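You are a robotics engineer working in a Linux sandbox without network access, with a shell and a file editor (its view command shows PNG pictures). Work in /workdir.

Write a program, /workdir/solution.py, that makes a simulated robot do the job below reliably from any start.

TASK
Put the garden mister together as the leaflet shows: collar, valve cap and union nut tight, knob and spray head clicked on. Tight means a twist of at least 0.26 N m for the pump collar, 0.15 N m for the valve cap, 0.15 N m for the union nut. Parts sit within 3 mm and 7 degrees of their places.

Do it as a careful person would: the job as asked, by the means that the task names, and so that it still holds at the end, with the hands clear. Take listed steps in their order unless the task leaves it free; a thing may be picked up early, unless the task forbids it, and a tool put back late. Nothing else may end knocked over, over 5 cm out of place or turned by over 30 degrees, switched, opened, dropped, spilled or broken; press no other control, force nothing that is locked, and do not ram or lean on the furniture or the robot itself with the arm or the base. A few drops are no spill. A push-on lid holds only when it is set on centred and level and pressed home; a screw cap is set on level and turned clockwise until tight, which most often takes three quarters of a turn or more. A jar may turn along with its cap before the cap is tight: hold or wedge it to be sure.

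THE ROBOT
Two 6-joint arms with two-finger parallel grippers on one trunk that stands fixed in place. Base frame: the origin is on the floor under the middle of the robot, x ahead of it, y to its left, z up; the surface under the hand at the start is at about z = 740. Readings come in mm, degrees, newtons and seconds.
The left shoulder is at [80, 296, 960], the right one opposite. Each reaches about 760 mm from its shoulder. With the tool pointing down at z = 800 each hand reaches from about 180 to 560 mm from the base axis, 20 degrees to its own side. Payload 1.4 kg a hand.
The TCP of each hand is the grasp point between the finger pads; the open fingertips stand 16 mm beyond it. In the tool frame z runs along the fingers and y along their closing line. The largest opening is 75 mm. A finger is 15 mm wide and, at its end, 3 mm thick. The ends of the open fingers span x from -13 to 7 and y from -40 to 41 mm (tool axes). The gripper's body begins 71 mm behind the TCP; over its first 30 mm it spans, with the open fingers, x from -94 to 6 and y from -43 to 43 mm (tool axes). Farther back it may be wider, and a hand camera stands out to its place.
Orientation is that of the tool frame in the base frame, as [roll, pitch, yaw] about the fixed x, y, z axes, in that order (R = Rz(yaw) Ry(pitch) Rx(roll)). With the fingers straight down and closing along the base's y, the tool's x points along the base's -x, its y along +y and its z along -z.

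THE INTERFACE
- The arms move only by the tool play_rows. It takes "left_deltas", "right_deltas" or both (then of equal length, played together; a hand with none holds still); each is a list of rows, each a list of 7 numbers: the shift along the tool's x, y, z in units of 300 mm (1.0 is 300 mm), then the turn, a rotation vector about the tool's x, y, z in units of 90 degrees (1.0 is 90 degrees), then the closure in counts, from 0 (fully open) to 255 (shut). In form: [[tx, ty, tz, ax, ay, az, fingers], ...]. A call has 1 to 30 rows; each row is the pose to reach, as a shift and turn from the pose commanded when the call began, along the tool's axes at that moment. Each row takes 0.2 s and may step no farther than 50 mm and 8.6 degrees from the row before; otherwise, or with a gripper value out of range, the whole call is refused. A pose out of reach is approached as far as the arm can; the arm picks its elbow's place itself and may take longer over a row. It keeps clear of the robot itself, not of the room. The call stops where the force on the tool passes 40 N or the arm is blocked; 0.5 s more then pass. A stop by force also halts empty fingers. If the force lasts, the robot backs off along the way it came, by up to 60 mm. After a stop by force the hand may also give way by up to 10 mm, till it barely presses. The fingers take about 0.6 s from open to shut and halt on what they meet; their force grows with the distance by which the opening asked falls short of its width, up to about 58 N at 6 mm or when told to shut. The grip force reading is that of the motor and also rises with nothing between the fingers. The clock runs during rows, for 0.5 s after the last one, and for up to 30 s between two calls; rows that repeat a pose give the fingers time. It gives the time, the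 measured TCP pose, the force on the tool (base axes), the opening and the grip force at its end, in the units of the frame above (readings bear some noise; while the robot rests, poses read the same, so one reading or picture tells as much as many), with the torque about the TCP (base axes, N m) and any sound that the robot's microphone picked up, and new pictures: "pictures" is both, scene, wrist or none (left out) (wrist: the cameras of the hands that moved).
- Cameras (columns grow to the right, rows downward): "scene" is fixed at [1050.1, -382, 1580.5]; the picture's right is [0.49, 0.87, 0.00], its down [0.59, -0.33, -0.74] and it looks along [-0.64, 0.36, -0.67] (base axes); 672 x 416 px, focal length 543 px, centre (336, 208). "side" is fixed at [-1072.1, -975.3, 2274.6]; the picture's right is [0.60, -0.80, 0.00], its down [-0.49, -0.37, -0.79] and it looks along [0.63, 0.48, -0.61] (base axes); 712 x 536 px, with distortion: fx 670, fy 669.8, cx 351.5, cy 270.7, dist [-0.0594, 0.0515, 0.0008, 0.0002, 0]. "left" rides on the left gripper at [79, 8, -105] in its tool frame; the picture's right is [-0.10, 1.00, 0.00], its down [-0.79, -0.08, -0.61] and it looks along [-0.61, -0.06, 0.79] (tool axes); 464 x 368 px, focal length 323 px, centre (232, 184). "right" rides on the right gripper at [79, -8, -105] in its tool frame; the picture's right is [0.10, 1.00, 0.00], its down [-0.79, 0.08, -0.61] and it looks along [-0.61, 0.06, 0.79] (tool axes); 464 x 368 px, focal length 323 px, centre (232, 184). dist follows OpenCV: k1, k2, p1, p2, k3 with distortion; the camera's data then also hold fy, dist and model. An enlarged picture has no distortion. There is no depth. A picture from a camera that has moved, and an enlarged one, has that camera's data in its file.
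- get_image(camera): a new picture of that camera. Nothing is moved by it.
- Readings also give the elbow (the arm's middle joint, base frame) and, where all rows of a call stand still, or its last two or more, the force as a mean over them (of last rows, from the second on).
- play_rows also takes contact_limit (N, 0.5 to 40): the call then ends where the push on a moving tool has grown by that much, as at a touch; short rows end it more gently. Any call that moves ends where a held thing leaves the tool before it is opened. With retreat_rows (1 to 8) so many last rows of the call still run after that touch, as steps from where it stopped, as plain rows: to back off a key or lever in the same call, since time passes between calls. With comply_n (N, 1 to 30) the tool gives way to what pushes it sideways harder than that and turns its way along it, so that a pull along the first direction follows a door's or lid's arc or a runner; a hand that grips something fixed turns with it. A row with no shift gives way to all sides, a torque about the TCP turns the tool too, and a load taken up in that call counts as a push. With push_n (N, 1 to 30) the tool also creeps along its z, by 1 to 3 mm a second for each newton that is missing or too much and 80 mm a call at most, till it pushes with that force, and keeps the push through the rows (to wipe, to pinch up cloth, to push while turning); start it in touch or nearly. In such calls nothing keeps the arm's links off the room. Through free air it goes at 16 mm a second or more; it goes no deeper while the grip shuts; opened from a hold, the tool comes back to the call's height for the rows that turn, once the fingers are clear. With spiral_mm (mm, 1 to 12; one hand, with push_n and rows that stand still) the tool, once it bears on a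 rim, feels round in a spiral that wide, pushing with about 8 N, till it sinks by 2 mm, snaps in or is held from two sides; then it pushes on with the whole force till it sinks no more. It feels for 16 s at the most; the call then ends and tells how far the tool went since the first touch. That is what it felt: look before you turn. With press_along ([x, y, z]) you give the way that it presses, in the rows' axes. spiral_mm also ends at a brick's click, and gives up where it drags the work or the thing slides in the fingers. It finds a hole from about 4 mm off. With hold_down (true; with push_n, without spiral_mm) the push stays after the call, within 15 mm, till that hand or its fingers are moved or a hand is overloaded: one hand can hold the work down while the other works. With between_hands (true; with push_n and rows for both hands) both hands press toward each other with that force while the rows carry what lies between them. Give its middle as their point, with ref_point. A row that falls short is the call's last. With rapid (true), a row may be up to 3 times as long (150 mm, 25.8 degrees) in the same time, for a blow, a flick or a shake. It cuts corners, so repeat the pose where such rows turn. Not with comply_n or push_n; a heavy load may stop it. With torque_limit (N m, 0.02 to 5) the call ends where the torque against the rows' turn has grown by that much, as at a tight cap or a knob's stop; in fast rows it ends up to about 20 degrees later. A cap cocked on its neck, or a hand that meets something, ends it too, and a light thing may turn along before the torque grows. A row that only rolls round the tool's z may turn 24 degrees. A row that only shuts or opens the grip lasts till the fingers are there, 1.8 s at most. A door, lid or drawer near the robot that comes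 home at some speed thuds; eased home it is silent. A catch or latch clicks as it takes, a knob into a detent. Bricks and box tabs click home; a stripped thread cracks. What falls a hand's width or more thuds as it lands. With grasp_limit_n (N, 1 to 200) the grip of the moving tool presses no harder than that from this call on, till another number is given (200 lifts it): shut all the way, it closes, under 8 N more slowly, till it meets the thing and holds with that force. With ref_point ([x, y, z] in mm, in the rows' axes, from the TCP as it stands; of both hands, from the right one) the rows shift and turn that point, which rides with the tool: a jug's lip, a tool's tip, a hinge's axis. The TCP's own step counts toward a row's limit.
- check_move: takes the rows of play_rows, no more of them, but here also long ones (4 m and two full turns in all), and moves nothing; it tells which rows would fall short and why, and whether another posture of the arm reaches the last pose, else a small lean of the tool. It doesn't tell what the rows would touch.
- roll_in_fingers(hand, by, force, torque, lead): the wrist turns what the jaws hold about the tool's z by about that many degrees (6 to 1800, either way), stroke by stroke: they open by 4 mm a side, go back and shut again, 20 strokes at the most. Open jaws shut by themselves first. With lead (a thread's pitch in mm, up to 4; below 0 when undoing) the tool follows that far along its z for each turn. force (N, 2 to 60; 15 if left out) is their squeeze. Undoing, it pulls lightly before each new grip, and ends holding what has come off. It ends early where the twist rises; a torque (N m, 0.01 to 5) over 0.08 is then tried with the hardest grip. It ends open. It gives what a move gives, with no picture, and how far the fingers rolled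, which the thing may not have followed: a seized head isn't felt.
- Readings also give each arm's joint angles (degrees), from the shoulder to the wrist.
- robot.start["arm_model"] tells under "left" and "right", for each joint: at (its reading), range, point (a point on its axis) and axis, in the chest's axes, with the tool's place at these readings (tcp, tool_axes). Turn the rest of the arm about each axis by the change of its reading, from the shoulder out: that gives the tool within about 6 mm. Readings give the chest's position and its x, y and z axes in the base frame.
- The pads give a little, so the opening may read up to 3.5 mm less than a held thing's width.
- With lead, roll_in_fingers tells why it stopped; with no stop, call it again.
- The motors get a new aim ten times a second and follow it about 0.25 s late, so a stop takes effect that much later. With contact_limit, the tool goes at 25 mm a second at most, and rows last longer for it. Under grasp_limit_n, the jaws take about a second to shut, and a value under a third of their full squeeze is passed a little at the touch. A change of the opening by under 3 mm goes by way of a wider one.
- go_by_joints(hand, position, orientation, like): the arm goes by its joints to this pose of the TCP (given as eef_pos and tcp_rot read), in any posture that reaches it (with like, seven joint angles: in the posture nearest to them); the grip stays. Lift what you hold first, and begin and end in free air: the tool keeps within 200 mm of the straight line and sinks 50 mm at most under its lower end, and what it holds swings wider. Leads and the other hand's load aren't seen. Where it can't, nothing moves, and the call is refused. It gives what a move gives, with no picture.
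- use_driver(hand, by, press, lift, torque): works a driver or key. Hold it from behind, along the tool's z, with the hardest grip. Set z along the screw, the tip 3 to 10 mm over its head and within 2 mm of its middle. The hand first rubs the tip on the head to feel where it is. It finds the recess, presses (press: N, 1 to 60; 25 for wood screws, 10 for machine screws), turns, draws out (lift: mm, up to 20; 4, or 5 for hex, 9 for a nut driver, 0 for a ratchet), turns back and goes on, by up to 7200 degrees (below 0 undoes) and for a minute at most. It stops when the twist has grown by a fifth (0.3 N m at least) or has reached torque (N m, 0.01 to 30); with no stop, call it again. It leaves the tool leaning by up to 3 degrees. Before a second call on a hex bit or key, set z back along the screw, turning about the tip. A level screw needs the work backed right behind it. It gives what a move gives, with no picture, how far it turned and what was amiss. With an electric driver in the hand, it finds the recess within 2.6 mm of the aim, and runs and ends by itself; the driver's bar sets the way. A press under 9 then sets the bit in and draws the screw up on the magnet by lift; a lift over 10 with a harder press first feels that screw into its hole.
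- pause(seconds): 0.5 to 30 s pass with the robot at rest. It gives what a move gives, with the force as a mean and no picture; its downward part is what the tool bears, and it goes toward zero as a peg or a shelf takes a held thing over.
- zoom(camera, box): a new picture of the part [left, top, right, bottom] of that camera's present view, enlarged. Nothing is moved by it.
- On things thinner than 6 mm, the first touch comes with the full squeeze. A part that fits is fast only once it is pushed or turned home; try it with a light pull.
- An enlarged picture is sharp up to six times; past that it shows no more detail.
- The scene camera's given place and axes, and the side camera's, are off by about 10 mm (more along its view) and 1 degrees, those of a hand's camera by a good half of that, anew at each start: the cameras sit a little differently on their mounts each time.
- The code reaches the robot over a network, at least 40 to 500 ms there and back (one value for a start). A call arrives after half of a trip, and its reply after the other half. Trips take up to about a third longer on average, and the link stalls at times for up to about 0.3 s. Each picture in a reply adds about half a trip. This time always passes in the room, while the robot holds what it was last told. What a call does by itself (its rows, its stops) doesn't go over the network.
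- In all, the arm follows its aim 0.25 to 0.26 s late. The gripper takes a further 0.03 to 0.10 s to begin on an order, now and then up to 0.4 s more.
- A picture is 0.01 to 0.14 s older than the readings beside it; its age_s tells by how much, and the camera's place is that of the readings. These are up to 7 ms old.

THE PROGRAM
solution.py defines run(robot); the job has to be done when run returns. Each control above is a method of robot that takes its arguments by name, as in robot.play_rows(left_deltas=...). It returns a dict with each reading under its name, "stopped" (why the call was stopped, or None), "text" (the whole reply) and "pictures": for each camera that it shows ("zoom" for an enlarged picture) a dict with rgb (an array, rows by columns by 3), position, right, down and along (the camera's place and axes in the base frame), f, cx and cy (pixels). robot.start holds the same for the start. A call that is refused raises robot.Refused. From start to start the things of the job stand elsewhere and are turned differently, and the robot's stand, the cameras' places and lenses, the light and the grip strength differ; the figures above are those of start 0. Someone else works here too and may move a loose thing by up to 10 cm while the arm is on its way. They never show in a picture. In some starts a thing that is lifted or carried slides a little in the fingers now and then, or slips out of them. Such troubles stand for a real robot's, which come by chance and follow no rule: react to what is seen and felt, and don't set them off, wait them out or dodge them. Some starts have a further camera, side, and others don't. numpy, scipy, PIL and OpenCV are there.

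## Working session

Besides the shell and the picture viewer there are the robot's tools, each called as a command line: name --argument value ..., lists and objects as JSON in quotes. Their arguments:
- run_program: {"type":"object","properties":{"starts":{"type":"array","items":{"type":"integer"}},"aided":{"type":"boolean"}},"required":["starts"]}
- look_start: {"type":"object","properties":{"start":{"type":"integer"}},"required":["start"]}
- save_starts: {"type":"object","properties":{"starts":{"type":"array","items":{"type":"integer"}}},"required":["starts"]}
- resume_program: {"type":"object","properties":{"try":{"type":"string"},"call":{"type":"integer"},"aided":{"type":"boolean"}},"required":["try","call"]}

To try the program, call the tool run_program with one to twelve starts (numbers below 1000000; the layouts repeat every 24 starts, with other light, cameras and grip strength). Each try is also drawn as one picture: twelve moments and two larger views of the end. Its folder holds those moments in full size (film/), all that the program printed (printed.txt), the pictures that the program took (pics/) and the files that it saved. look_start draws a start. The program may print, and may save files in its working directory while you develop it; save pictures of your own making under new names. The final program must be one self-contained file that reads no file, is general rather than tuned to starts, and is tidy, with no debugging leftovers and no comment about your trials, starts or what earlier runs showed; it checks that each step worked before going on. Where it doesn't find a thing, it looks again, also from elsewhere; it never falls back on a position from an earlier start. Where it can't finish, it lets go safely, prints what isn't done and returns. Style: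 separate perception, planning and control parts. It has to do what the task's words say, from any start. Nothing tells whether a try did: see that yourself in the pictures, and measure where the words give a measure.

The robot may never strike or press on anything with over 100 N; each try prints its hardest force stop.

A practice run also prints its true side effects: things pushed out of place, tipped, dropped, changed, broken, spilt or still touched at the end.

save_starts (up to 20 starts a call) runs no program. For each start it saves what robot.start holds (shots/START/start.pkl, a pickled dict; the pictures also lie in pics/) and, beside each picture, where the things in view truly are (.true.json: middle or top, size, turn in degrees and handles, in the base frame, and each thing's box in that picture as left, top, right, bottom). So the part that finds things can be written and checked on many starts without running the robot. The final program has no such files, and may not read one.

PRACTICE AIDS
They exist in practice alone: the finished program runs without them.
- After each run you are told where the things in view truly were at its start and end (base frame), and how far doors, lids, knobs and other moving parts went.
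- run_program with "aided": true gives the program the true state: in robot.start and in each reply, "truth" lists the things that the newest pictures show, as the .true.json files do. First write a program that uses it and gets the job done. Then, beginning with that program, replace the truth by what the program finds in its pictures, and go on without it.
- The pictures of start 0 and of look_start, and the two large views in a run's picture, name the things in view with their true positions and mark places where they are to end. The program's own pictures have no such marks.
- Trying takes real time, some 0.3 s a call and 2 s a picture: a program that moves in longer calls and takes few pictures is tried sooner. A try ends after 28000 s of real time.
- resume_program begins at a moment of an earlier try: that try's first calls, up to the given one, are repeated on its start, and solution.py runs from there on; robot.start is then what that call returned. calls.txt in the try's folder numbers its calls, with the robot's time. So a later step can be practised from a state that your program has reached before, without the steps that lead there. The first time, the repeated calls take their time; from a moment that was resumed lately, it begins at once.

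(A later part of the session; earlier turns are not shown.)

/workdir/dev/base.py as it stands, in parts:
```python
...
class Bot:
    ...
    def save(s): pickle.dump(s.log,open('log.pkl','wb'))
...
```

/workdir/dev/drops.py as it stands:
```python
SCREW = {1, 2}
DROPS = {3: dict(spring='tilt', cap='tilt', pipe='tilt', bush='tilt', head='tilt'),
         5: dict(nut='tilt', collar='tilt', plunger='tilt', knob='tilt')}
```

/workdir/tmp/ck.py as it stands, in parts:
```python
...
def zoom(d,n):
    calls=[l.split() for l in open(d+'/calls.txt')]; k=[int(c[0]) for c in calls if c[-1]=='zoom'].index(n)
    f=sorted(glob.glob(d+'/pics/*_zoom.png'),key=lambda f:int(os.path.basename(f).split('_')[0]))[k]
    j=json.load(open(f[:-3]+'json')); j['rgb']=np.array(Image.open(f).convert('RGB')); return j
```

```bash
cd /workdir; sed -n '/^class Step/,$p' src/b_parts.py; grep -n "SPRING *=" -A6 src/b_parts.py; sed -n '/^def sight/,$p' src/d_vision.py; grep -h "load valve spring" runs/03[2-6]*/log.txt | cut -c1-110
```

```text
class Step:
    """A line of the leaflet. Heights of a part are those of its foot above the table."""

    kind: Kind
    port: float        # where along the tank it goes
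    seat: float        # its height when home
    low: float         # how near its foot the fingers reach
    width: float       # its width there
    squeeze: float     # N
    gates: tuple       # the heights at which it has to find its way into or over something
    rest: float = 0    # how far above its seat it comes to rest before it is screwed or clicked on
    twist: float = 0   # N m at which it counts as tight, if it is screwed on
    drop: float = 0    # how far it is left to slide down by itself
    wall: float = 0    # the radius of its wall, if it is so soft that it has to be taken by that

    @property
    def pitch(self):
        """How far a screwed part sinks per radian."""
        return self.rest / THREAD_TURN

    @property
    def clicks(self):
        return self.rest > 0 and not self.twist

    @property
    def set_on(self):
        """How far above its seat it is let go."""
        return self.rest if self.twist else 0

    def place(self, above_seat=0.0):
        """Its pose on the tank."""
        return pose([self.port, 0, self.seat + above_seat], about(2, -np.pi / 2))


THREAD_TURN = 915 * DEG  # from resting on the thread to tight
STEPS = (
    Step(PIN, VALVE, 116, 26, 5.9, 20, (133.8,)),
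    Step(SPRING, VALVE, 122.6, 11, 11.9, 12, (153.8, 133.8), drop=4),
    Step(CAP, VALVE, 125.9, 7, 28.5, 25, (136,), 5.1, 0.15),
    Step(TUBE, OUTLET, 25.8, 109, 19, 25, (133.8,)),
    Step(RISER, OUTLET, 136.6, 45, 8.9, 25, (141.9,)),
    Step(NUT, OUTLET, 125.9, 9, 28.5, 25, (210, 135), 5.1, 0.15),
    Step(SEAL, NECK, 138.4, 4, 7, 12, (142,), wall=22),
    Step(BARREL, NECK, 55.4, 91, 50, 25, (147.2,)),
    Step(PLUNGER, NECK, 59.5, 108, 12, 25, (154.8,)),
    Step(BUSH, NECK, 147.6, 14, 22, 20, (194.5, 154.6)),
    Step(COLLAR, NECK, 131.3, 11, 58.5, 30, (154.8,), 7.8, 0.26),
    Step(HEAD, OUTLET, 196.3, 12, 22, 40, (210,), 6),
    Step(KNOB, NECK, 178, 18, 40, 40, (194.5,), 5),
)


204:SPRING = Kind("valve spring", Lathe((4.65, 0), (5.95, 0), (5.95, 19.3), (4.65, 19.3), (4.65, 0)),
205-              [(5.95, 5, "steel"), (5.95, 14, "steel"), (5.3, 19.3, "steel"), (5.3, 0, "steel")], clarity=0.75)
206-CAP = Kind("valve cap", Lathe((11.5, 0), (14.55, 0), (14.55, 19.9), (13.5, 21), (3.65, 21), (3.65, 18), (11.5, 18), (11.5, 0)),
207-           [(14.55, 10, "red"), (7, 21, "red"), (11.5, 21, "red"), (13, 0, "red"), (8, 18, "red")])
208-TUBE = Kind("dip tube", Lathe((0, 0), (4.1, 0), (4.1, 108), (9.55, 108), (9.55, 116.1), (4.3, 116.1), (4.3, 110), (0, 110)),
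209-            [(4.1, z, "white") for z in (45, 65, 85)] + [(7.2, 116.1, "white")])
210-RISER = Kind("riser pipe", Lathe((0, 0), (3.7, 0), (3.7, 5.5), (9.5, 5.5), (9.5, 8.4), (4.47, 8.4), (4.47, 72.2), (3.28, 73.4),
def sight(view, body, prior, screens=()):
    """Finds a body near its expected pose; `prior` is the covariance of its twist from there."""
    twists, step = coarse_twists(view, body, prior, screens)
    found = [refine(view, body, prior, screens, twist, 1.3 * step) for twist in twists]
    return max(filter(None, found), key=lambda s: s.quality, default=None)


def convincing(seen, kind):
    """Whether a sighting is good. Of the mister, each port in view has to fit, though its black parts show faintly."""
    if not seen or kind is not TANK:
        return bool(seen) and seen.quality > 0.45 * kind.clarity and seen.share > 0.2
    along = apply(invert(seen.pose), seen.points)[:, 0]
    ports = [matches.mean() for port in PORTS if len(matches := seen.matches[abs(along - port) < 33]) > 20]
    return seen.quality > 0.36 and len(ports) > 1 and min(ports) > 0.27


@lru_cache(maxsize=200)
def hand_blocks(hand, opening):
    return [(Block(piece, 0.8), pose()) for piece in hand_pieces(hand, opening)[:-2]]


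def hand_body(hand, opening, T):
    return Body(hand_blocks(hand, round(2 * opening) / 2), T)


def fuse(T, prior, sightings):
    """The pose and its covariance, from an expected pose and sightings of it."""
    covariance = invert(invert(prior) + sum(s.information for s in sightings))
    return moved(T, covariance @ sum(s.information @ twist_between(T, s.pose) + s.pull for s in sightings)), covariance


def fit_mount(views, opening):
    """The camera's pose on the hand, from views of the open fingers whose camera is given in the tool frame."""
    lever = carry(views[0].eye, np.zeros(3))
    prior = lever @ spread(6, 0.5 * DEG) @ lever.T
    edges = [(Wire(finger_points(edge, side, opening)), pose()) for edge in FINGER_EDGES for side in (-1, 1)]
    best = []
    for guess in filter(None, [sight(view, Body(edges, pose()), prior) for view in views]):
        found = [refine(view, Body(edges, guess.pose), spread(1, 0.3 * DEG), (), np.zeros(6), 2) for view in views]
        best = max(best, [s for s in found if s and s.quality > 0.5], key=lambda ss: sum(s.quality for s in ss))
    if len(best) < 2:
        raise Trouble("the fingers do not show in the hand's camera")
    return invert(fuse(pose(), prior, best)[0]) @ views[0].camera


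[107]  load valve spring 0.55/0.6 0.46/0.6 [-4.1  0.1  3.6] [-0.3  0.2  0. ] w 12.0 true ([338.0, -288.0, 782.
[109]  load valve spring 0.55/0.6 0.43/0.6 [-0.5  0.7  0.2] [ 0.   0.2 -0.2] w 12.0 true ([440.0, -23.0, 782.0
[131]  load valve spring 0.54/0.6 0.41/0.6 [-1.1  0.2  0.9] [ 0.2 -0.6 -0.1] w 11.6 true ([441.0, -21.0, 777.0
[134]  load valve spring 0.49/0.6 0.45/0.6 [ 0.5 -0.2 -0.5] [-0.2 -0.2  0.1] w 11.6 true ([524.0, 189.0, 929.0
[105]  load valve spring 0.49/0.7 0.48/0.7 [-1.1  0.3  2.1] [ 0.8  3.2 -0.7] w 11.8 true ([446.0, -171.0, 783.
[108]  load valve spring 0.51/0.7 0.45/0.7 [0.3 0.3 0.2] [ 0.3 -0.  -0.3] w 11.8 true ([598.0, -98.0, 929.0], 
[103]  load valve spring 0.46/0.7 0.43/0.7 [ 1.   0.1 -5.3] [ 0.2 -1.1 -0.1] w 11.8 true ([375.0, -138.0, 780.
[106]  load valve spring 0.55/0.7 0.42/0.7 [ 0.5 -0.1 -0.7] [ 0.5 -1.  -0.2] w 11.8 true ([395.0, 60.0, 929.0]
[95]  load valve spring 0.50/0.7 0.47/0.6 [ 2.9  0.2 -3.4] [-0.2 -4.8  0.2] w 10.9 true ([404.0, -255.0, 778.0
[98]  load valve spring 0.44/0.7 0.41/0.7 [-0.1 -0.2  0. ] [ 0.4 -0.8 -0.4] w 10.9 true ([564.0, -41.0, 928.0]
[89]  load valve spring 0.47/0.7 0.50/0.7 [ 0.2  0.1 -0.3] [ 0.1 -1.3 -0.1] w 11.8 true ([404.0, -219.0, 782.0
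[92]  load valve spring 0.49/0.7 0.52/0.7 [ 0.1 -0.2 -0.5] [-0.3  3.   0.2] w 11.8 true ([601.0, -94.0, 931.0]
[115]  load valve spring 0.50/0.7 0.44/0.7 [-2.   0.1  2. ] [-0.7  3.9  0.5] w 11.8 true ([432.0, -141.0, 780.
[118]  load valve spring 0.47/0.7 0.43/0.7 [-0.4  0.2  0.8] [-0.2 -0.1  0.1] w 11.8 true ([387.0, 71.0, 930.0]
[99]  load valve spring 0.47/0.7 0.43/0.6 [ 3.4  0.1 -3.6] [-0.  -4.2  0. ] w 10.9 true ([403.0, -255.0, 778.0
[102]  load valve spring 0.48/0.7 0.49/0.6 [-0.3 -0.2 -0.6] [ 0.5 -1.9 -0.4] w 10.9 true ([565.0, -41.0, 927.0
[87]  load valve spring 0.55/0.8 0.44/0.9 [ 2.9  0.5 -3.4] [ 1.  -3.6 -0.3] w 12.1 true ([437.0, -417.0, 776.0
[90]  load valve spring 0.59/0.8 0.43/0.9 [-0.   0.   0.5] [-0.2  0.3  0.1] w 12.1 true ([435.0, 12.0, 924.0],
[98]  load valve spring 0.45/0.7 0.46/0.8 [-1.1 -0.1  2. ] [-0.2 -1.1  0.1] w 11.8 true ([445.0, -171.0, 781.0
[101]  load valve spring 0.42/0.7 0.44/0.7 [0.  0.4 0.7] [ 0.5  3.8 -0.6] w 11.8 true ([596.0, -98.0, 921.0], 
[96]  load valve spring 0.55/0.5 0.52/0.5 [-3.1  1.3 -0.8] [-0.7  1.5  0.1] w 11.9 true ([589.0, -222.0, 780.0
[99]  load valve spring 0.56/0.5 0.52/0.6 [ 0.1 -0.1  1.6] [-0.6 -0.7  0. ] w 11.9 true ([377.0, -45.0, 782.0]
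[115]  load valve spring 0.53/0.6 0.46/0.6 [ 0.   0.7 -1.5] [-0.1 -1.2  0.1] w 11.5 true ([380.0, -41.0, 776.0
[118]  load valve spring 0.52/0.6 0.45/0.6 [ 0.6  0.2 -0.6] [ 0.1  0.6 -0. ] w 11.5 true ([492.0, 142.0, 927.0
[145]  load valve spring 0.50/0.6 0.48/0.6 [-1.1 -0.6 -2.6] [ 0.5  3.1 -0.5] w 10.6 true ([294.0, -299.0, 774.
[148]  load valve spring 0.57/0.5 0.59/0.6 [-2.1 -0.4  1.3] [ 0.5  3.  -0.6] w 10.6 true ([571.0, 67.0, 926.0]
[430]  load valve spring 0.66/0.5 0.68/0.5 [-4.6 -0.3 -0.9] [ 0.4  0.7 -0.4] w 10.4 true ([568.0, 66.0, 931.0]
[434]  load valve spring 0.67/0.4 0.69/0.3 [-0.9  0.2  1.4] [-0.1  2.5  0. ] w 10.4 true ([552.0, 47.0, 925.0]
[92]  load valve spring 0.47/0.7 0.36/0.8 [ 0.8  0.3 -4.9] [-0.2 -2.   0.1] w 11.8 true ([444.0, -171.0, 781.0
[95]  load valve spring 0.44/0.7 0.48/0.7 [-0.1 -0.4  0.2] [ 0.8  0.3 -0.7] w 11.8 true ([598.0, -97.0, 923.0]
[86]  load valve spring 0.43/0.7 0.43/0.8 [-0.8  0.3  0.8] [-0.1  4.3  0. ] w 11.8 true ([384.0, -36.0, 778.0]
[89]  load valve spring 0.45/0.7 0.37/0.8 [-1.4  0.1  4. ] [ 1.5  1.5 -1.1] w 11.8 true ([520.0, -123.0, 929.0
[160]  load valve spring 0.43/0.9 0.41/1.0 [-1.9 -0.3 -1.2] [-0.1  4.  -0.2] w 10.8 true ([626.0, -329.0, 772.
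[162]  load valve spring 0.51/0.9 0.45/0.9 [2.1 0.5 0.9] [-0.5  1.8 -0.2] w 10.8 true ([552.0, -262.0, 775.0],
[96]  load valve spring 0.47/0.7 0.48/0.7 [-0.5 -0.6  1.2] [ 0.8 -1.7 -0.8] w 10.9 true ([290.0, -269.0, 774.0
[99]  load valve spring 0.49/0.7 0.44/0.7 [-0.3  0.1  5.3] [-0.2  3.6  0.2] w 10.9 true ([582.0, 57.0, 925.0],
```

```bash
cd /workdir; sed -n '1,/^PIN *=/p' src/b_parts.py | sed -n '1,135p'; sed -n '/^class Kind/,/^PIN *=/p' src/b_parts.py
```

```text
# ======================================================================================
# Models of the parts
# ======================================================================================


class Lathe:
    """A solid of revolution about z, given by its profile of (radius, height), the outside running upwards."""

    def __init__(self, *profile, open_ends=False):
        self.profile = np.array(profile, float)
        closed = np.allclose(self.profile[0], self.profile[-1])
        self.rims = self.profile[1:-1] if open_ends else self.profile[:-1] if closed else self.profile

    def blocks(self, eye, points, margin=0.25):
        """Whether the solid lies between the eye and each point."""
        d = unit(eye - points)
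        (x, y, z), (dx, dy, dz) = points.T[:, :, None], d.T[:, :, None]
        (r0, z0), (r1, z1) = self.profile[:-1].T, self.profile[1:].T
        with np.errstate(all="ignore"):
            t = (z0 - z) / dz
            r = np.hypot(x + t * dx, y + t * dy)
            hit = (z0 == z1) & (t > margin) & ((r - r0) * (r - r1) < 0)
            slope = (r1 - r0) / (z1 - z0)
            r = r0 + slope * (z - z0)
            a, b = dx ** 2 + dy ** 2 - (slope * dz) ** 2, x * dx + y * dy - r * slope * dz
            root = np.sqrt(b * b - a * (x ** 2 + y ** 2 - r ** 2))
            for t in ((-b - root) / a, (-b + root) / a):
                hit |= (root > margin * abs(a)) & (t > margin) & ((z + t * dz - z0) * (z + t * dz - z1) <= 0)
        return hit.any(1)

    def edges(self, eye, step):
        """Points and tangents along the rims and the contour lines."""
        found = []
        for r, z in self.rims[self.rims[:, 0] > 0.5]:
            count = int(np.clip(2 * np.pi * r / step, 10, 90))
            angle = bearing(eye) + (np.arange(count) + 0.5) * 2 * np.pi / count
            found.append((r * heading(angle) + z * UP, heading(angle + np.pi / 2)))
        for (r0, z0), (r1, z1) in zip(self.profile[:-1], self.profile[1:]):
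            if z1 - z0 > 2.4:
                cosine = (r0 - (r1 - r0) * (z0 - eye[2]) / (z1 - z0)) / (np.hypot(*eye[:2]) + 1e-6)
                for side in (-1, 1) if abs(cosine) < 1 else ():
                    out = heading(bearing(eye) + side * np.arccos(cosine))
                    found += Wire([r0 * out + z0 * UP, r1 * out + z1 * UP]).edges(eye, step)
        return found

    def surface(self, step):
        rings = [a + t * (b - a) for a, b in zip(self.profile[:-1], self.profile[1:])
                 for t in np.arange(0, 1, min(1, step / np.linalg.norm(b - a)))]
        return np.concatenate([r * heading(np.arange(0, 2 * np.pi, step / max(r, 4))) + z * UP for r, z in rings])


class Wire:
    """A line through corner points that shows as an edge and hides nothing."""

    def __init__(self, corners):
        self.corners = np.array(corners, float)

    def blocks(self, eye, points):
        return np.zeros(len(points), bool)

    def edges(self, eye, step):
        found = []
        for a, b in zip(self.corners[:-1], self.corners[1:]):
            count = int(np.clip(np.linalg.norm(b - a) / step, 1, 45))
            found.append((a + (np.arange(count)[:, None] + 0.5) / count * (b - a), np.tile(unit(b - a), (count, 1))))
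        return found


class Block:
    """The convex hull of some points, which hides things but shows no edges."""

    def __init__(self, corners, margin=0.0):
        hull = ConvexHull(corners)
        self.planes = np.unique(hull.equations.round(5), axis=0) - [0, 0, 0, margin]
        self.triangles = hull.points[hull.simplices]

    def blocks(self, eye, points):
        start = points @ self.planes[:, :3].T + self.planes[:, 3]
        rate = (eye - points) @ self.planes[:, :3].T + 1e-9
        enter = np.where(rate < 0, -start / rate, 0).max(1)
        return enter < np.where(rate > 0, -start / rate, 1).min(1)

    def edges(self, eye, step):
        return []

    def surface(self, step):
        u, v = np.meshgrid(*[np.linspace(0, 1, int(np.ptp(self.triangles, axis=1).max() / step) + 2)] * 2)
        return (np.stack([1 - u, u * v, u * (1 - v)], -1).reshape(-1, 3) @ self.triangles).reshape(-1, 3)


@dataclass
class Body:
    """Shapes, each with its pose in the body, at a pose in the base frame."""

    pieces: list
    pose: np.ndarray

    def blocks(self, eye, points):
        hit = np.zeros(len(points), bool)
        for shape, seat in self.pieces:
            local = invert(self.pose @ seat)
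            hit |= shape.blocks(apply(local, eye), apply(local, points))
        return hit

    def about(self, point):
        """The same body with its origin at a point."""
        return Body([(shape, pose(-point) @ self.pose @ seat) for shape, seat in self.pieces], pose(point))

    def outline(self, eye, step):
        """Points and tangents of the edges that the body itself does not hide from the eye."""
        points, tangents = [], []
        for shape, seat in self.pieces:
            T = self.pose @ seat
            for p, t in shape.edges(apply(invert(T), eye), step):
                points.append(apply(T, p))
                tangents.append(t @ T[:3, :3].T)
        points, tangents = np.concatenate(points), np.concatenate(tangents)
        seen = ~self.blocks(eye, points)
        return points[seen], tangents[seen]


@dataclass(eq=False)
class Kind:
    """What a part looks like. Its origin is on its axis at its foot.

    `colours` are rings (radius, height, colour) on the round main shape. A part that is not round has `extras`,
    further shapes with their poses, and `marks`, coloured points (x, y, z, colour) that tell how it is turned.
    `clarity` is the share of the model's edges that truly show.
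    """

    name: str
    shape: Lathe
    colours: list
    extras: list = field(default_factory=list)
    marks: list = field(default_factory=list)
class Kind:
    """What a part looks like. Its origin is on its axis at its foot.

    `colours` are rings (radius, height, colour) on the round main shape. A part that is not round has `extras`,
    further shapes with their poses, and `marks`, coloured points (x, y, z, colour) that tell how it is turned.
    `clarity` is the share of the model's edges that truly show.
    """

    name: str
    shape: Lathe
    colours: list
    extras: list = field(default_factory=list)
    marks: list = field(default_factory=list)
    clarity: float = 1.0

    @property
    def radius(self):
        return self.shape.profile[:, 0].max()

    @property
    def height(self):
        return self.shape.profile[:, 1].max()

    @property
    def centre(self):
        return (self.shape.profile[:, 1].min() + self.height) / 2 * UP

    @cached_property
    def cloud(self):
        """Points all over the part's surface."""
        points = np.concatenate([apply(seat, shape.surface(5)) for shape, seat in self.body(pose()).pieces])
        return thinned(points, 9 if np.ptp(points[:, 0]) > 150 else 4.5)

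    def body(self, T):
        return Body([(self.shape, pose())] + self.extras, T)

    def clearing(self, tilt, height):
        """How far above the floor the point of the axis at some height is when the part is tilted."""
        radii, heights = np.vstack([self.shape.profile, [0, 0]]).T
        return (radii * abs(np.sin(tilt)) - (heights - height) * np.cos(tilt)).max()

    def tilted(self, tilt, spin=0.0):
        """The part's pose when it touches the floor with its middle over the origin."""
        return pose(self.clearing(tilt, self.centre[2]) * UP, about(1, tilt) @ about(2, spin)) @ pose(-self.centre)

    @lru_cache(maxsize=None)
    def settles(self, tilt_deg):
        """The tilt, in whole degrees, at which the part comes to rest when it is let go at another."""
        tilt_deg, balance = min(abs(tilt_deg), 360 - abs(tilt_deg)), self.cloud[:, 2].mean()
        lowest = min((tilt_deg, tilt_deg - 1, tilt_deg + 1), key=lambda tilt: self.clearing(tilt * DEG, balance))
        return tilt_deg if lowest == tilt_deg else self.settles(lowest)

    def surely_settles(self, tilt_deg):
        return self.settles(tilt_deg - 9) == self.settles(tilt_deg) == self.settles(tilt_deg + 9)

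    @cached_property
    def rests(self):
        """The tilts, in whole degrees, at which the part may be found after a fall. The spring is alike at both ends."""
        rests = {0} | {self.settles(tilt) for tilt in range(181) if self.surely_settles(tilt)}
        return [0] if self is TANK else sorted(rests - {180} if self is SPRING else rests)


def threaded_port(outer, bore, top):
    return Lathe((outer, 117), (outer, TANK_TOP), (outer, top - 0.85), (outer - 0.85, top), (bore + 1.1, top),
                 (bore, top - 1.1), (bore, 110), open_ends=True)


TANK_TOP, VALVE, NECK, OUTLET = 118.0, 67.0, 0.0, -67.0
PORTS = {VALVE: threaded_port(10.9, 6.66, 133.8), NECK: threaded_port(25.8, 20.05, 142), OUTLET: threaded_port(10.9, 4.37, 133.8)}
TANK_HULL = [(sx * x, sy * y, z) for sx in (-1, 1) for sy in (-1, 1) for z, inset in ((0, 0), (106, 0), (TANK_TOP - 0.5, 12))
             for x, y in ((98 - inset, 30), (92 - inset, 50 - inset), (70, 58 - inset))]
NOZZLE = Lathe((5.95, 10), (5.95, 24), (6.45, 24), (6.45, 30), (2.4, 36), (0, 36), open_ends=True)
NOZZLE_MIDDLE = np.array([23, 0, 20.7])

TANK = Kind("tank", PORTS[NECK], [(23, 142, "white"), (25.8, 131, "white")],
            [(PORTS[x], pose([x, 0, 0])) for x in (VALVE, OUTLET)]
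            + [(Block(TANK_HULL), pose()), (Block(box((-147, -98), (-8, 8), (18, 103))), pose())],
            [(x, y, TANK_TOP, "white") for x in (-82, -42, 42, 82) for y in (-28, 28)]
            + [(x, 0, z, "green") for x, z in ((-110, 98), (-120, 98), (-130, 96), (-139, 82), (-139, 65))])
PIN = Kind("valve pin", Lathe((0, 0), (6.45, 0), (6.45, 6.4), (2.95, 6.4), (2.95, 36.8), (2, 37.8), (0, 37.8)),
```

```bash
cd /workdir; sed -n '1,/^def sight/p' src/d_vision.py; cat tmp/ck.py
```

```text
# ======================================================================================
# Perception: fitting a model to the edges of a picture
# ======================================================================================
# A small motion of a body is a twist: three shifts, then three turns about its origin.

PICTURE_SIZE = np.array([464, 368])
EDGE_CONTRAST = 0.05


def spread(shift, turn, rise=None, spin=None):
    """A covariance of twists; `rise` and `spin` are along and about the vertical."""
    return np.diag(np.square([shift, shift, shift if rise is None else rise, turn, turn, turn if spin is None else spin]))


def moved(T, twist):
    return pose(T[:3, 3] + twist[:3], rotation(twist[3:]) @ T[:3, :3])


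def twist_between(A, B):
    return np.concatenate([B[..., :3, 3] - A[..., :3, 3],
                           rotation_vector(B[..., :3, :3] @ np.swapaxes(A[..., :3, :3], -1, -2))], -1)


def carry(source, goal):
    """The matrix that turns a twist about one point into the same motion as a twist about another."""
    out = np.eye(6)
    out[:3, 3:] = np.cross(np.eye(3), goal - source).T
    return out


def saturate(contrast, level=EDGE_CONTRAST):
    return contrast ** 2 / (contrast ** 2 + level ** 2)


def camera_pose(picture):
    axes = np.column_stack([picture[k] for k in ("right", "down", "along")])
    return pose(picture["position"], Rotation.from_matrix(axes).as_matrix())


class View:
    """A hand camera's picture, with the camera's best known pose and the bodies that may hide things in it."""

    def __init__(self, picture, hand, joints, camera, screens=()):
        self.hand, self.joints, self.camera, self.screens = hand, joints, camera, list(screens)
        self.f, self.centre = picture["f"], np.array([picture["cx"], picture["cy"]]) - 0.5
        self.picture = picture
        self.image = cv2.GaussianBlur(np.asarray(picture["rgb"], np.float32), (0, 0), 0.7)
        self.size = np.array(self.image.shape[1::-1])

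    @property
    def eye(self):
        return self.camera[:3, 3]

    def move_to(self, camera):
        """Corrects the camera's pose; the hands in the picture go along."""
        change = camera @ invert(self.camera)
        self.camera, self.screens = camera, [Body(body.pieces, change @ body.pose) for body in self.screens]

    def local(self, points):
        return (points - self.eye) @ self.camera[:3, :3]

    def project(self, points):
        local = self.local(points)
        return self.centre + self.f * local[..., :2] / np.maximum(local[..., 2:], 1.0)

    def rays(self, pixels):
        flat = (pixels - self.centre) / self.f
        return np.concatenate([flat, np.ones_like(flat[..., :1])], -1) @ self.camera[:3, :3].T

    def frames(self, pixels, margin=3):
        return ((pixels > margin) & (pixels < self.size - 1 - margin)).all(-1)

    def shows(self, points, screens=()):
        seen = self.frames(self.project(points))
        for body in [*self.screens, *screens]:
            if seen.any():
                seen[seen] = ~body.blocks(self.eye, points[seen])
        return seen

    def pixel_motion(self, points, origin):
        """How the pixels of points move with a twist about the origin: (n, 2, 6)."""
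        local, axes = self.local(points), self.camera[:3, :3].T
        shift = self.f / local[:, 2, None, None] * (axes[:2] - (local[:, :2] / local[:, 2:])[:, :, None] * axes[2])
        return np.concatenate([shift, np.cross((points - origin)[:, None], shift)], -1)

    def edges_across(self, pixels, normals, reach, count=4):
        """The offsets and strengths of the strongest edges along each normal."""
        steps = np.arange(-int(reach) - 2, int(reach) + 3.0)
        lines = pixels[:, None] + steps[:, None] * normals[:, None]
        along = normals[:, None, ::-1] * [1, -1]
        values = np.mean([cv2.remap(self.image, (lines + k * along).astype(np.float32), None, cv2.INTER_LINEAR,
                                    borderMode=cv2.BORDER_REPLICATE) for k in (-1.5, 0, 1.5)], 0)
        change = (values[:, 2:] - values[:, :-2]) / 2
        slope = np.linalg.norm(change, axis=-1)
        before, here, after = slope[:, :-2], slope[:, 1:-1], slope[:, 2:]
        peak = (here > before) & (here >= after)
        offsets = steps[2:-2] + peak * 0.5 * (before - after) / np.minimum(before - 2 * here + after, -1e-6)
        strengths = peak * saturate(np.linalg.norm(change / (values[:, 1:-1] + 25), axis=-1)[:, 1:-1])
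        best = np.argsort(-strengths, 1)[:, :count]
        return np.take_along_axis(offsets, best, 1), np.take_along_axis(strengths, best, 1)

    @cached_property
    def edge_maps(self):
        """For eight directions of the normal: how much of an edge there is at each pixel."""
        gx, gy = (cv2.Sobel(self.image, cv2.CV_32F, *order) / 8 / (self.image + 25) for order in ((1, 0), (0, 1)))
        xx, xy, yy = (gx * gx).sum(-1), (gx * gy).sum(-1), (gy * gy).sum(-1)
        maps = []
        for angle in np.arange(8) * np.pi / 8:
            c, s = float(np.cos(angle)), float(np.sin(angle))
            across = c * c * xx + 2 * c * s * xy + s * s * yy
            maps.append(across / (across + 4 * (xx + yy - across) + EDGE_CONTRAST ** 2))
        return maps

    def widened_edge_maps(self, width):
        kernel = np.ones((int(width) | 1,) * 2, np.uint8)
        return np.stack([cv2.GaussianBlur(cv2.dilate(m, kernel), (0, 0), 0.35 * width) for m in self.edge_maps])


def direction_bins(tangents):
    return np.round(np.arctan2(tangents[..., 0], -tangents[..., 1]) / (np.pi / 8)).astype(int) % 8


@dataclass
class Sighting:
    """A body's fitted pose, and what the picture alone says about twists from there."""

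    view: View
    pose: np.ndarray
    information: np.ndarray
    pull: np.ndarray
    quality: float
    share: float
    points: np.ndarray
    matches: np.ndarray

    @property
    def weak_side(self):
        """How well the outline is matched in the three worst of eight directions from its middle."""
        pixels = self.view.project(self.points)
        pixels -= (pixels.min(0) + pixels.max(0)) / 2
        spans, axes = np.linalg.eigh(np.cov(pixels.T))
        sectors = np.round(bearing(pixels @ axes / np.sqrt(spans + 1)) / (np.pi / 4)) % 8
        return np.mean(sorted(self.matches[sectors == sector].mean() for sector in np.unique(sectors))[:3])


def visible_outline(view, body, screens, spacing):
    depth = max(view.local(body.pose[:3, 3])[2], 80)
    points, tangents = body.outline(view.eye, spacing * depth / view.f)
    seen = view.shows(points, screens)
    motion = view.pixel_motion(points[seen], body.pose[:3, 3])
    tangents = unit(np.einsum("nij,nj->ni", motion[..., :3], tangents[seen]) + 1e-9)
    return points[seen], tangents, motion, seen.mean()


def exposure(view, body, screens):
    """Of a body's outline within the picture, the share that is not hidden."""
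    points = body.outline(view.eye, 4 * max(view.local(body.pose[:3, 3])[2], 80) / view.f)[0]
    return view.shows(points, screens).sum() / max(view.frames(view.project(points)).sum(), 60)


def coarse_twists(view, body, prior, screens, count=3):
    """The best few twists on a grid over the ways in which the prior lets the outline move most."""
    points, tangents, motion, _ = visible_outline(view, body, screens, 6)
    if len(points) < 12:
        return [], 0
    keep = np.linspace(0, len(points) - 1, min(len(points), 120)).astype(int)
    points, tangents, motion = points[keep], tangents[keep], motion[keep]
    root = np.linalg.cholesky(prior)
    across = np.einsum("ni,nij->nj", tangents[:, ::-1] * [1, -1], motion) @ root
    _, sizes, modes = np.linalg.svd(across / np.sqrt(len(points)), full_matrices=False)
    step = 1.5
    while np.prod(2 * np.floor(3 * sizes / step) + 1) > 12000:
        step *= 1.2
    axes = [np.arange(-np.floor(3 * s / step), np.floor(3 * s / step) + 1) * step / max(s, 1e-6) for s in sizes]
    grid = np.stack(np.meshgrid(*axes), -1).reshape(-1, 6)
    grid = grid[(grid ** 2).sum(1) < 13]
    twists = grid @ modes @ root.T
    origin = body.pose[:3, 3]
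    places = view.project(apply(pose(origin + twists[:, :3], rotation(twists[:, 3:])), points - origin))
    places = np.clip(places + 0.5, 0, view.size - 1).astype(int)
    scores = view.widened_edge_maps(1.6 * step)[direction_bins(tangents), places[..., 1], places[..., 0]].mean(1)
    scores -= 0.005 * (grid ** 2).sum(1)
    found = []
    while len(found) < count and scores.max() > 0:
        best = scores.argmax()
        found.append(twists[best])
        scores[np.linalg.norm((grid - grid[best]) * sizes, axis=1) < 2.1 * step] = 0
    return found, step


def refine(view, body, prior, screens, twist, blur):
    """Draws the outline onto the edges near it, with ever less tolerance."""
    stiffness = invert(prior)
    for tolerance in np.geomspace(max(blur, 1.5), 0.8, 5):
        T = moved(body.pose, twist)
        points, tangents, motion, share = visible_outline(view, Body(body.pieces, T), screens, 4)
        if len(points) < 15:
            return None
        normals = tangents[:, ::-1] * [1, -1]
        offsets, strengths = view.edges_across(view.project(points), normals, 3 * tolerance + 1)
        J, change = np.einsum("ni,nij->nj", normals, motion), np.zeros(6)
        for _ in range(3):
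            match = strengths * np.exp(-0.5 * ((offsets - (J @ change)[:, None]) / tolerance) ** 2)
            weights = match / (match.sum(1, keepdims=True) + 0.3) / tolerance ** 2 / max(3, len(J) / 40)
            information, pull = (J.T * weights.sum(1)) @ J, J.T @ (weights * offsets).sum(1)
            change = np.linalg.solve(information + stiffness, pull - stiffness @ twist)
        twist = twist + change
    quality = match.max(1).mean() - 0.004 * twist @ stiffness @ twist
    return Sighting(view, moved(body.pose, twist), information, pull - information @ change, quality, share, points, match.max(1))


def sight(view, body, prior, screens=()):
import sys,os,json,pickle,io,re,glob,time
sys.path.insert(0,'/workdir')
from lib import *
import lib
from PIL import Image
np.set_printoptions(suppress=True,linewidth=200,precision=1)
class Up(pickle.Unpickler):
    def persistent_load(s,p): return None if p[0]=='robot' else KINDS[p[1]] if p[0]=='kind' else STEPS[p[1]] if p[0]=='step' else getattr(lib,p[1])
def load(path): return Up(open(path,'rb')).load()[1]
def pic(d,n,name='zoom'):
    f=glob.glob(f'{d}/pics/{n:03d}_{name}*.png')[0]; j=json.load(open(f[:-3]+'json')); j['rgb']=np.array(Image.open(f).convert('RGB')); return j
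def zoom(d,n):
    calls=[l.split() for l in open(d+'/calls.txt')]; k=[int(c[0]) for c in calls if c[-1]=='zoom'].index(n)
    f=sorted(glob.glob(d+'/pics/*_zoom.png'),key=lambda f:int(os.path.basename(f).split('_')[0]))[k]
    j=json.load(open(f[:-3]+'json')); j['rgb']=np.array(Image.open(f).convert('RGB')); return j
```

```bash
cd /workdir/tmp; rm -f v.png; cat > t40.py <<'EOF'
from ck import *
L=[('036_start5',96),('036_start5',99),('036_start5',87),('036_start2',86),('036_start1',92),('036_start5',170),('036_start2',139),('036_start1',159)]
ims=[cv2.resize(zoom('/workdir/runs/'+d,n)['rgb'][::-1,::-1][10:358,90:374],None,fx=1.3,fy=1.3,interpolation=cv2.INTER_CUBIC) for d,n in L]
Image.fromarray(np.vstack([np.hstack(ims[:4]),np.hstack(ims[4:])])).save('v.png')
EOF
python3 t40.py
```

```text
(no output)
```

View /workdir/tmp/v.png

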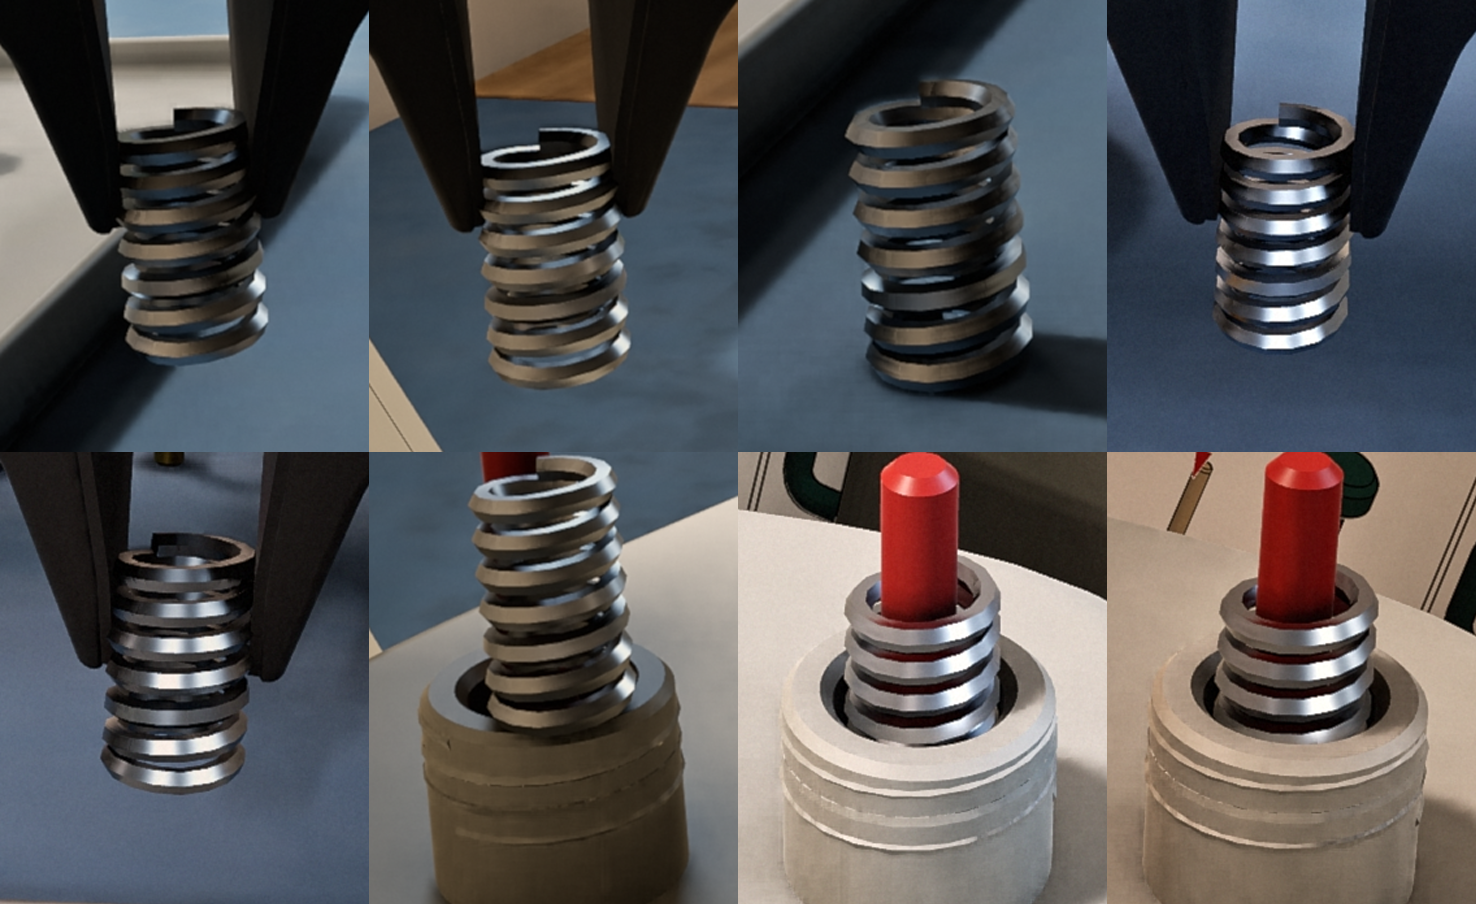

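```bash
cd /workdir; sed -n '/^class Alignment/,$p' src/f_scene.py; grep -n "GRIP_DOUBT *=\|SLIDE_DOUBT *=\|GRIP_DOUBT,.*=" -A1 src/*.py; sed -n '/^def resting_prior/,/^def /p' src/*.py; grep -n "def colour\|def likeness\|COLOURS\|\"red\"" src/e_detect.py | head
```

```text
class Alignment:
    """How a held part truly lies to a spot on the mister.

    The unknowns are three twists: of the holding arm and of the watching arm about the spot, and of the part in the
    fingers about its foot. Each camera ties the held part to the mister across its line of sight.
    """

    def __init__(self, hand, spot, kind, grip, slid):
        self.hand, self.spot, self.kind, self.first_grip = hand, spot, kind, grip
        to_part = np.kron(np.eye(2), grip[:3, :3].T) @ carry(PINCH, grip[:3, 3])
        in_fingers = to_part @ np.diag(np.square(GRIP_DOUBT)) @ to_part.T
        in_fingers[5, 5] += (3 * DEG if kind.marks else 0) ** 2
        self.doubts = [spread(3.5, 0.4 * DEG, 2, 1.2 * DEG)] * 2 + [in_fingers]
        self.state, self.covariance = np.zeros(18), np.zeros((18, 18))
        self.loosen(1, 1, 2 if slid else 1)

    def loosen(self, *shares):
        """Goes on from what is known now, with these shares of the first doubt added to the three twists."""
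        self.covariance = self.covariance + block_diag(*(share ** 2 * doubt for share, doubt in zip(shares, self.doubts)))
        self.prior, self.evidence = invert(self.covariance) @ np.column_stack([np.eye(18), self.state]), {}

    def effect(self, hand, tool=None):
        """How the unknowns move the mister in a hand's picture; given the holding tool's pose, the held part."""
        effect = np.kron([[-1.0, 0, 0] if hand == self.hand else [0, -1.0, 0]], np.eye(6))
        if tool is not None:
            T = tool @ self.grip
            effect[:, :6] += np.eye(6)
            effect[:, 12:] = carry(T[:3, 3], self.spot) @ np.kron(np.eye(2), T[:3, :3])
        return effect

    def doubt(self, tool):
        """How unsure the part's place over the spot is, in the worst direction."""
        effect = (self.effect(self.hand, tool) - self.effect(self.hand))[:2]
        return np.sqrt(np.linalg.eigvalsh(effect @ self.covariance @ effect.T).max())

    def motion(self, twist):
        return moved(pose(self.spot), twist) @ pose(-self.spot)

    @property
    def grip(self):
        return self.first_grip @ moved(pose(), self.state[12:])

    def part(self, tool):
        """Where the held part is when the arm's model has the tool at that pose."""
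        return self.motion(self.state[:6]) @ tool @ self.grip

    def tool_for(self, T):
        """The opposite: the tool pose that brings the held part to T."""
        return invert(self.motion(self.state[:6])) @ T @ invert(self.grip)

    def seen_by(self, hand):
        """What carries a true pose to where that hand's camera sees it."""
        return invert(self.motion(self.state[:6] if hand == self.hand else self.state[6:12]))

    def take_in(self, label, views, mister, tool):
        """Sights the mister and then the held part in some views, which replace earlier ones with the same label.

        Returns how well each view shows the two: 0 where one is hidden, and -1 where it fails to show.
        """
        found = np.zeros((len(views), 2))
        for of_part, (i, view) in product((0, 1), enumerate(views)):
            bodies = [Body(body.pieces, self.seen_by(view.hand) @ body.pose) for body in (mister, self.kind.body(self.part(tool)))]
            effect, body = self.effect(view.hand, tool if of_part else None), bodies.pop(of_part).about(self.spot)
            exposed, prior = exposure(view, body, bodies), 1.5 * effect @ self.covariance @ effect.T + spread(0.8, 0.3 * DEG)
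            seen = exposed > 0.15 and sight(view, body, prior, bodies)
            found[i, of_part] = seen.quality if seen and seen.quality > 0.38 else -1 if exposed > 0.5 else 0
            self.evidence.pop((label, view.hand, of_part), None)
            if found[i, of_part] > 0:
                covariance, ray = invert(seen.information + invert(spread(100, 1))), self.spot - view.eye
                twist = effect @ self.state + twist_between(body.pose, seen.pose) + covariance @ seen.pull
                covariance = covariance + spread(0.12 + 70 / view.f, 0.4 * DEG) + block_diag(np.outer(ray, ray) * 1e-4, 0, 0, 0)
                self.evidence[label, view.hand, of_part] = effect.T @ invert(covariance) @ np.column_stack([effect, twist])
            total = sum(self.evidence.values(), self.prior)
            self.covariance = invert(total[:, :18])
            self.state = self.covariance @ total[:, 18]
        return found


src/f_scene.py:249:GRIP_DOUBT = np.r_[2, 0.4, 2, np.array([0.7, 3, 0.7]) * DEG]  # of a part in the fingers, as a twist in the tool's axes
src/f_scene.py:250:SLIDE_DOUBT = np.r_[5, 1.5, 5, np.array([5, 12, 9]) * DEG]
src/f_scene.py-251-
def resting_prior(kind, T, shift):
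    """The covariance of a pose on a floor. A fallen part may have rolled, or lean on something."""
    if stands(T):
        return spread(shift, 0.5 * DEG, 0.5 + shift / 2, 1.2 * shift * DEG if kind.marks else 1e-3)
    lever = carry(apply(T, kind.centre), T[:3, 3])
    return lever @ spread(shift, min(shift, 3) * DEG, 1 + shift / 2, 1.2 * shift * DEG) @ lever.T


class Hint:
    """A place where one picture suggests a part. It follows the picture's camera when that is corrected."""

    def __init__(self, kind, score, view, T):
        self.kind, self.score, self.view, self.first_pose, self.local = kind, score, view, T, invert(view.camera) @ T
        self.floor = T[2, 3] - kind.clearing(tilt_of(T), 0)

    @property
    def middle(self):
        ray = self.view.camera[:3, :3] @ apply(self.local, self.kind.centre)
        return self.view.eye + ray * (apply(self.first_pose, self.kind.centre) - self.view.eye)[2] / ray[2]

    @property
    def pose(self):
        T = levelled(self.view.camera @ self.local, self.first_pose, self.kind.centre)
        return shifted(T, self.middle - apply(T, self.kind.centre))

    def rivals(self, hint):
        """Whether another hint reads the same spot, seen from the same place, as the same kind of part."""
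        rays = unit(np.array([self.middle, hint.middle]) - self.view.eye)
        return (hint.kind is self.kind and np.linalg.norm(hint.view.eye - self.view.eye) < 10
                and np.linalg.norm(rays[0] - rays[1]) < self.kind.radius / 250)


def hints_in(finder, kinds, near=np.zeros(3), within=np.inf, tank=None):
6:COLOURS = ("red", "orange", "brass", "green", "white", "black", "steel")
18:def colour_maps(view):
46:    colours = np.repeat([COLOURS.index(c) for _, _, c in kind.colours], len(angles))
105:        colours = np.array([COLOURS.index(m[3]) for m in kind.marks])
```

```bash
cd /workdir; sed -n '1,/^class Finder/p' src/e_detect.py | head -50; grep -E "=====|TROUBLE|SEARCH|PUTDOWN|MOVED|FAILED|!!|SEAT" runs/036_start5/log.txt | grep -v "changed by as much" | awk '{n=substr($1,2)+0} n>=1000' | cut -c1-200 | head -30
```

```text
# ======================================================================================
# Perception: finding loose parts
# ======================================================================================

WORK_AREA = np.array([[230, -720], [900, 720]])
COLOURS = ("red", "orange", "brass", "green", "white", "black", "steel")


def foot_level(kind):
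    """The tank stands on the table, a loose part either there or in a tray."""
    return TABLE_Z if kind is TANK else (TABLE_Z + TRAY_Z) / 2


def ramp(value, zero, one):
    return np.clip((value - zero) / (one - zero), 0, 1)


def colour_maps(view):
    """For each colour, how well each pixel fits it."""
    red, green, blue = np.log(view.image + 8).transpose(2, 0, 1)
    warm, cool = red - green, blue - green
    light = np.maximum(np.maximum(red, green), blue)
    around = cv2.medianBlur(np.uint8(light * 45), 61) / np.float32(45)
    neutral = ramp(abs(warm - 0.05), 0.4, 0.2) * ramp(abs(cool + 0.03), 0.4, 0.22)
    glitter = np.sqrt(cv2.GaussianBlur((light - cv2.GaussianBlur(light, (0, 0), 2)) ** 2, (0, 0), 2))
    return np.stack([
        ramp(warm, 0.35, 0.7) * ramp(cool, -0.7, -0.4),
        ramp(cool, -0.45, -0.8) * ramp(warm, -0.05, 0.1),
        ramp(cool - 0.3 * warm, -0.15, -0.55) * ramp(warm, -0.3, -0.1),
        ramp(warm + 1.5 * cool, -0.25, -0.6) * ramp(warm, -0.15, -0.35),
        neutral * ramp(light - around, -0.7, -0.2),
        ramp(light - around, -0.05, -0.45) * ramp(abs(warm), 0.55, 0.3) * ramp(abs(cool), 0.55, 0.3),
        ramp(glitter, 0.04, 0.14) * ramp(warm, 0.5, 0.25) * ramp(cool, -0.5, -0.25)])


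@lru_cache(maxsize=None)
def template(kind, elevation_deg):
    """Points on the edges, on the faces and around a part's round shape, as seen from +x at that elevation."""
    elevation = elevation_deg * DEG
    eye = kind.centre + 350 * np.array([np.cos(elevation), 0, np.sin(elevation)])
    body = Body([(kind.shape, pose())], pose())
    points, tangents = body.outline(eye, 2)
    keep = np.linspace(0, len(points) - 1, 70).astype(int)
    angles = (np.arange(8) + 0.5) * np.pi / 4
    spots = np.concatenate([r * heading(angles) + z * UP for r, z, _ in kind.colours])
    colours = np.repeat([COLOURS.index(c) for _, _, c in kind.colours], len(angles))
    seen = ~body.blocks(eye, spots)
    aside = unit(np.cross(tangents, eye - points))
    around = np.concatenate([points + side * 6 * aside for side in (-1, 1)])
    for shift in (0, 4, -4):
[1076] MOVED valve spring [630.0, 39.0, 883.0] -> [628.0, 40.0, 888.0] tilt 26
[1079] MOVED valve spring [628.0, 41.0, 890.0] -> [628.0, 42.0, 884.0] tilt 23
[1116] TROUBLE the valve cap does not go in ([628.0, 37.0, 889.0], [878.0, 899.0], -23.0, 0)
[1120]   !! None ['right hand out of reach, approached as far as the arm can: row 3 (row 3: the arm would meet the other arm; short by 30.0 mm and 3.0 degrees)']
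[1121] TROUBLE the right arm was stopped on its way ([628.0, 36.0, 930.0], [919.0, 941.0], -23.0, 1)
[1350] TROUBLE the valve cap does not go in ([633.0, 36.0, 890.0], [879.0, 900.0], -22.0, 1)
[1356] PUTDOWN left [380. -80. 740.] tilt 0
[1366] ===== valve cap ('left', 45, 0, -2.9, True) at [383.8 -84.4 750.6] tilt 0 true ([397.0, -87.0, 751.0], [740.0, 761.0], -49.0, 0) 2s
[1511] TROUBLE the valve cap does not go in ([635.0, 33.0, 892.0], [881.0, 902.0], -25.0, 0)
[1514]   !! None ['right hand out of reach, approached as far as the arm can: row 5 (row 5: the arm would meet the other arm; short by 20.0 mm and 1.0 degrees)', 'the right forearm leant on something,
[1515] TROUBLE the right arm was stopped on its way ([636.0, 34.0, 935.0], [924.0, 946.0], -25.0, 1)
[1515] TROUBLE the valve cap could not be fitted ([636.0, 34.0, 935.0], [924.0, 946.0], -25.0, 1)
[1515] FAILED valve cap .py", line 2859, in <lambda>
[1515] PUTDOWN left [380. -80. 740.] tilt 0
[1526] ===== dip tube ('right', 40, 0, -2.1, True) at [ 573.6 -270.1  802. ] tilt 0 true ([585.0, -270.0, 802.0], [744.0, 861.0], -90.0, 0) 1s
[1555] SEAT dip tube 0.61/0.7 [-0.5  0.3  1.2] true 0.2 0 
[1555] ===== riser pipe ('right', 30, 0, -1.1, True) at [ 457.7 -221.8  780.5] tilt 0 true ([469.0, -223.0, 781.0], [744.0, 818.0], -166.0, 0) 0s
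[1585] SEAT riser pipe 0.73/1.0 [-1.   0.7  1.1] true 0.4 0 
[1585] ===== union nut ('right', 35, 0, -1.2, True) at [ 536.7 -324.6  756.4] tilt 0 true ([548.0, -324.0, 757.0], [744.0, 769.0], 173.0, 0) 1s
[1599]   !! stopped in row 14 (right hand): the force on the tool passed its limit at 88 N (the readings are from after the stop); the commanded pose is now the measured one ['right hand out of reach,
[1603] TROUBLE injected drop ([530.0, -327.0, 757.0], [744.0, 769.0], -180.0, 0)
[1607]   !! stopped in row 18 (right hand): the arm was blocked; the commanded pose is now the measured one ['stops so far: 2, the hardest at 88 N']
[1607] TROUBLE the right arm was stopped on its way ([530.0, -327.0, 757.0], [744.0, 769.0], -180.0, 0)
[1608]   !! None ['right hand out of reach, approached as far as the arm can: row 1 (row 1: joint 3, 4 at its end (1 is at the shoulder); short by 8.0 mm and 3.0 degrees', 'stops so far: 2, the hardes
[1608] TROUBLE the right arm was stopped on its way ([530.0, -327.0, 757.0], [744.0, 769.0], -180.0, 0)
[1609]   !! None ['right hand out of reach, approached as far as the arm can: row 1 (row 1: joint 3, 4 at its end (1 is at the shoulder); short by 8.0 mm and 3.0 degrees', 'stops so far: 2, the hardes
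[1609] TROUBLE the right arm was stopped on its way ([530.0, -327.0, 757.0], [744.0, 769.0], -180.0, 0)
[1610]   !! None ['right hand out of reach, approached as far as the arm can: row 1 (row 1: joint 3, 4 at its end (1 is at the shoulder); short by 8.0 mm and 3.0 degrees', 'stops so far: 2, the hardes
[1610] TROUBLE the right arm was stopped on its way ([530.0, -327.0, 757.0], [744.0, 769.0], -180.0, 0)
[1611]   !! None ['right hand out of reach, approached as far as the arm can: row 1 (row 1: joint 3, 4 at its end (1 is at the shoulder); short by 8.0 mm and 3.0 degrees', 'stops so far: 2, the hardes
```

```bash
cd /workdir; grep -E "^\[(1514|1599|1607|1608)\]" runs/036_start5/log.txt | cut -c1-520; sed -n 1,60p dev/x9.py
```

```text
[1514]   !! None ['right hand out of reach, approached as far as the arm can: row 5 (row 5: the arm would meet the other arm; short by 20.0 mm and 1.0 degrees)', 'the right forearm leant on something, up to 6 N']
[1599]   !! stopped in row 14 (right hand): the force on the tool passed its limit at 88 N (the readings are from after the stop); the commanded pose is now the measured one ['right hand out of reach, approached as far as the arm can: row 13 (row 13: joint 4 at its end (1 is at the shoulder); short by 7.0 mm and 3.0 degrees)', 'stops so far: 1, the hardest at 88 N']
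[1607]   !! stopped in row 18 (right hand): the arm was blocked; the commanded pose is now the measured one ['stops so far: 2, the hardest at 88 N']
[1607] TROUBLE the right arm was stopped on its way ([530.0, -327.0, 757.0], [744.0, 769.0], -180.0, 0)
[1608]   !! None ['right hand out of reach, approached as far as the arm can: row 1 (row 1: joint 3, 4 at its end (1 is at the shoulder); short by 8.0 mm and 3.0 degrees', 'stops so far: 2, the hardest at 88 N']
[1608] TROUBLE the right arm was stopped on its way ([530.0, -327.0, 757.0], [744.0, 769.0], -180.0, 0)
# drop injection; goes on with independent steps after a failure
START = int(os.getcwd().split('start')[-1])
exec(open('/workdir/dev/drops.py').read())
DROP = dict(DROPS.get(START, {}))
if START not in SCREW:
    Job.finish = lambda s, step: (s.check_seat(step), s.done.append(step))
def _drop(job):
    hand = job.hand; c = job.link.closure[hand]
    job.link.grip(hand, min(job.mover.loads[hand].width + 20, 75)); job.link.stay(hand, 5); job.link.closure[hand] = c; job.link.stay(hand, 4)
    peek(D.step.kind); raise Trouble('injected drop')
@_wrap(Job, 'deliver')
def _(old, s, step):
    key = step.kind.name.split()[-1]
    if DROP.get(key) == 'lift': del DROP[key]; _drop(s)
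    if DROP.get(key) == 'tilt':
        del DROP[key]; s.mover.lift(s.hand, 15); T = s.link.aim(s.hand); s.link.slide(s.hand, turned(T, 50 * DEG * T[:3, 1], apply(T, PINCH))); _drop(s)
    if DROP.get(key) == 'high': del DROP[key]; s.mover.lift(s.hand, 70); _drop(s)
    old(s, step)
@_wrap(Insertion, 'watch')
def _(old, s, gate):
    key = s.kind.name.split()[-1]
    if DROP.get(key) == 'tank':
        del DROP[key]; s.link.slide(s.hand, shifted(s.link.aim(s.hand), [0, 30 if s.hand == 'left' else -30, 0])); _drop(D.fit)
    old(s, gate)
def run(robot):
    job = Job(robot); job.observer.survey(); bad = set()
    for step in STEPS:
        if step.port in bad: continue
        try: job.complete(step)
        except Exception:
            log('FAILED', step.kind.name, traceback.format_exc()[-700:]); bad.add(step.port); checkpoint('fail_' + step.kind.name.split()[-1])
            if job.mover.loads[job.hand]: job.stand_down(step)
    job.stand_down(step); print('left', [s.kind.name for s in STEPS if s not in job.done])
run = guarded(run)
```

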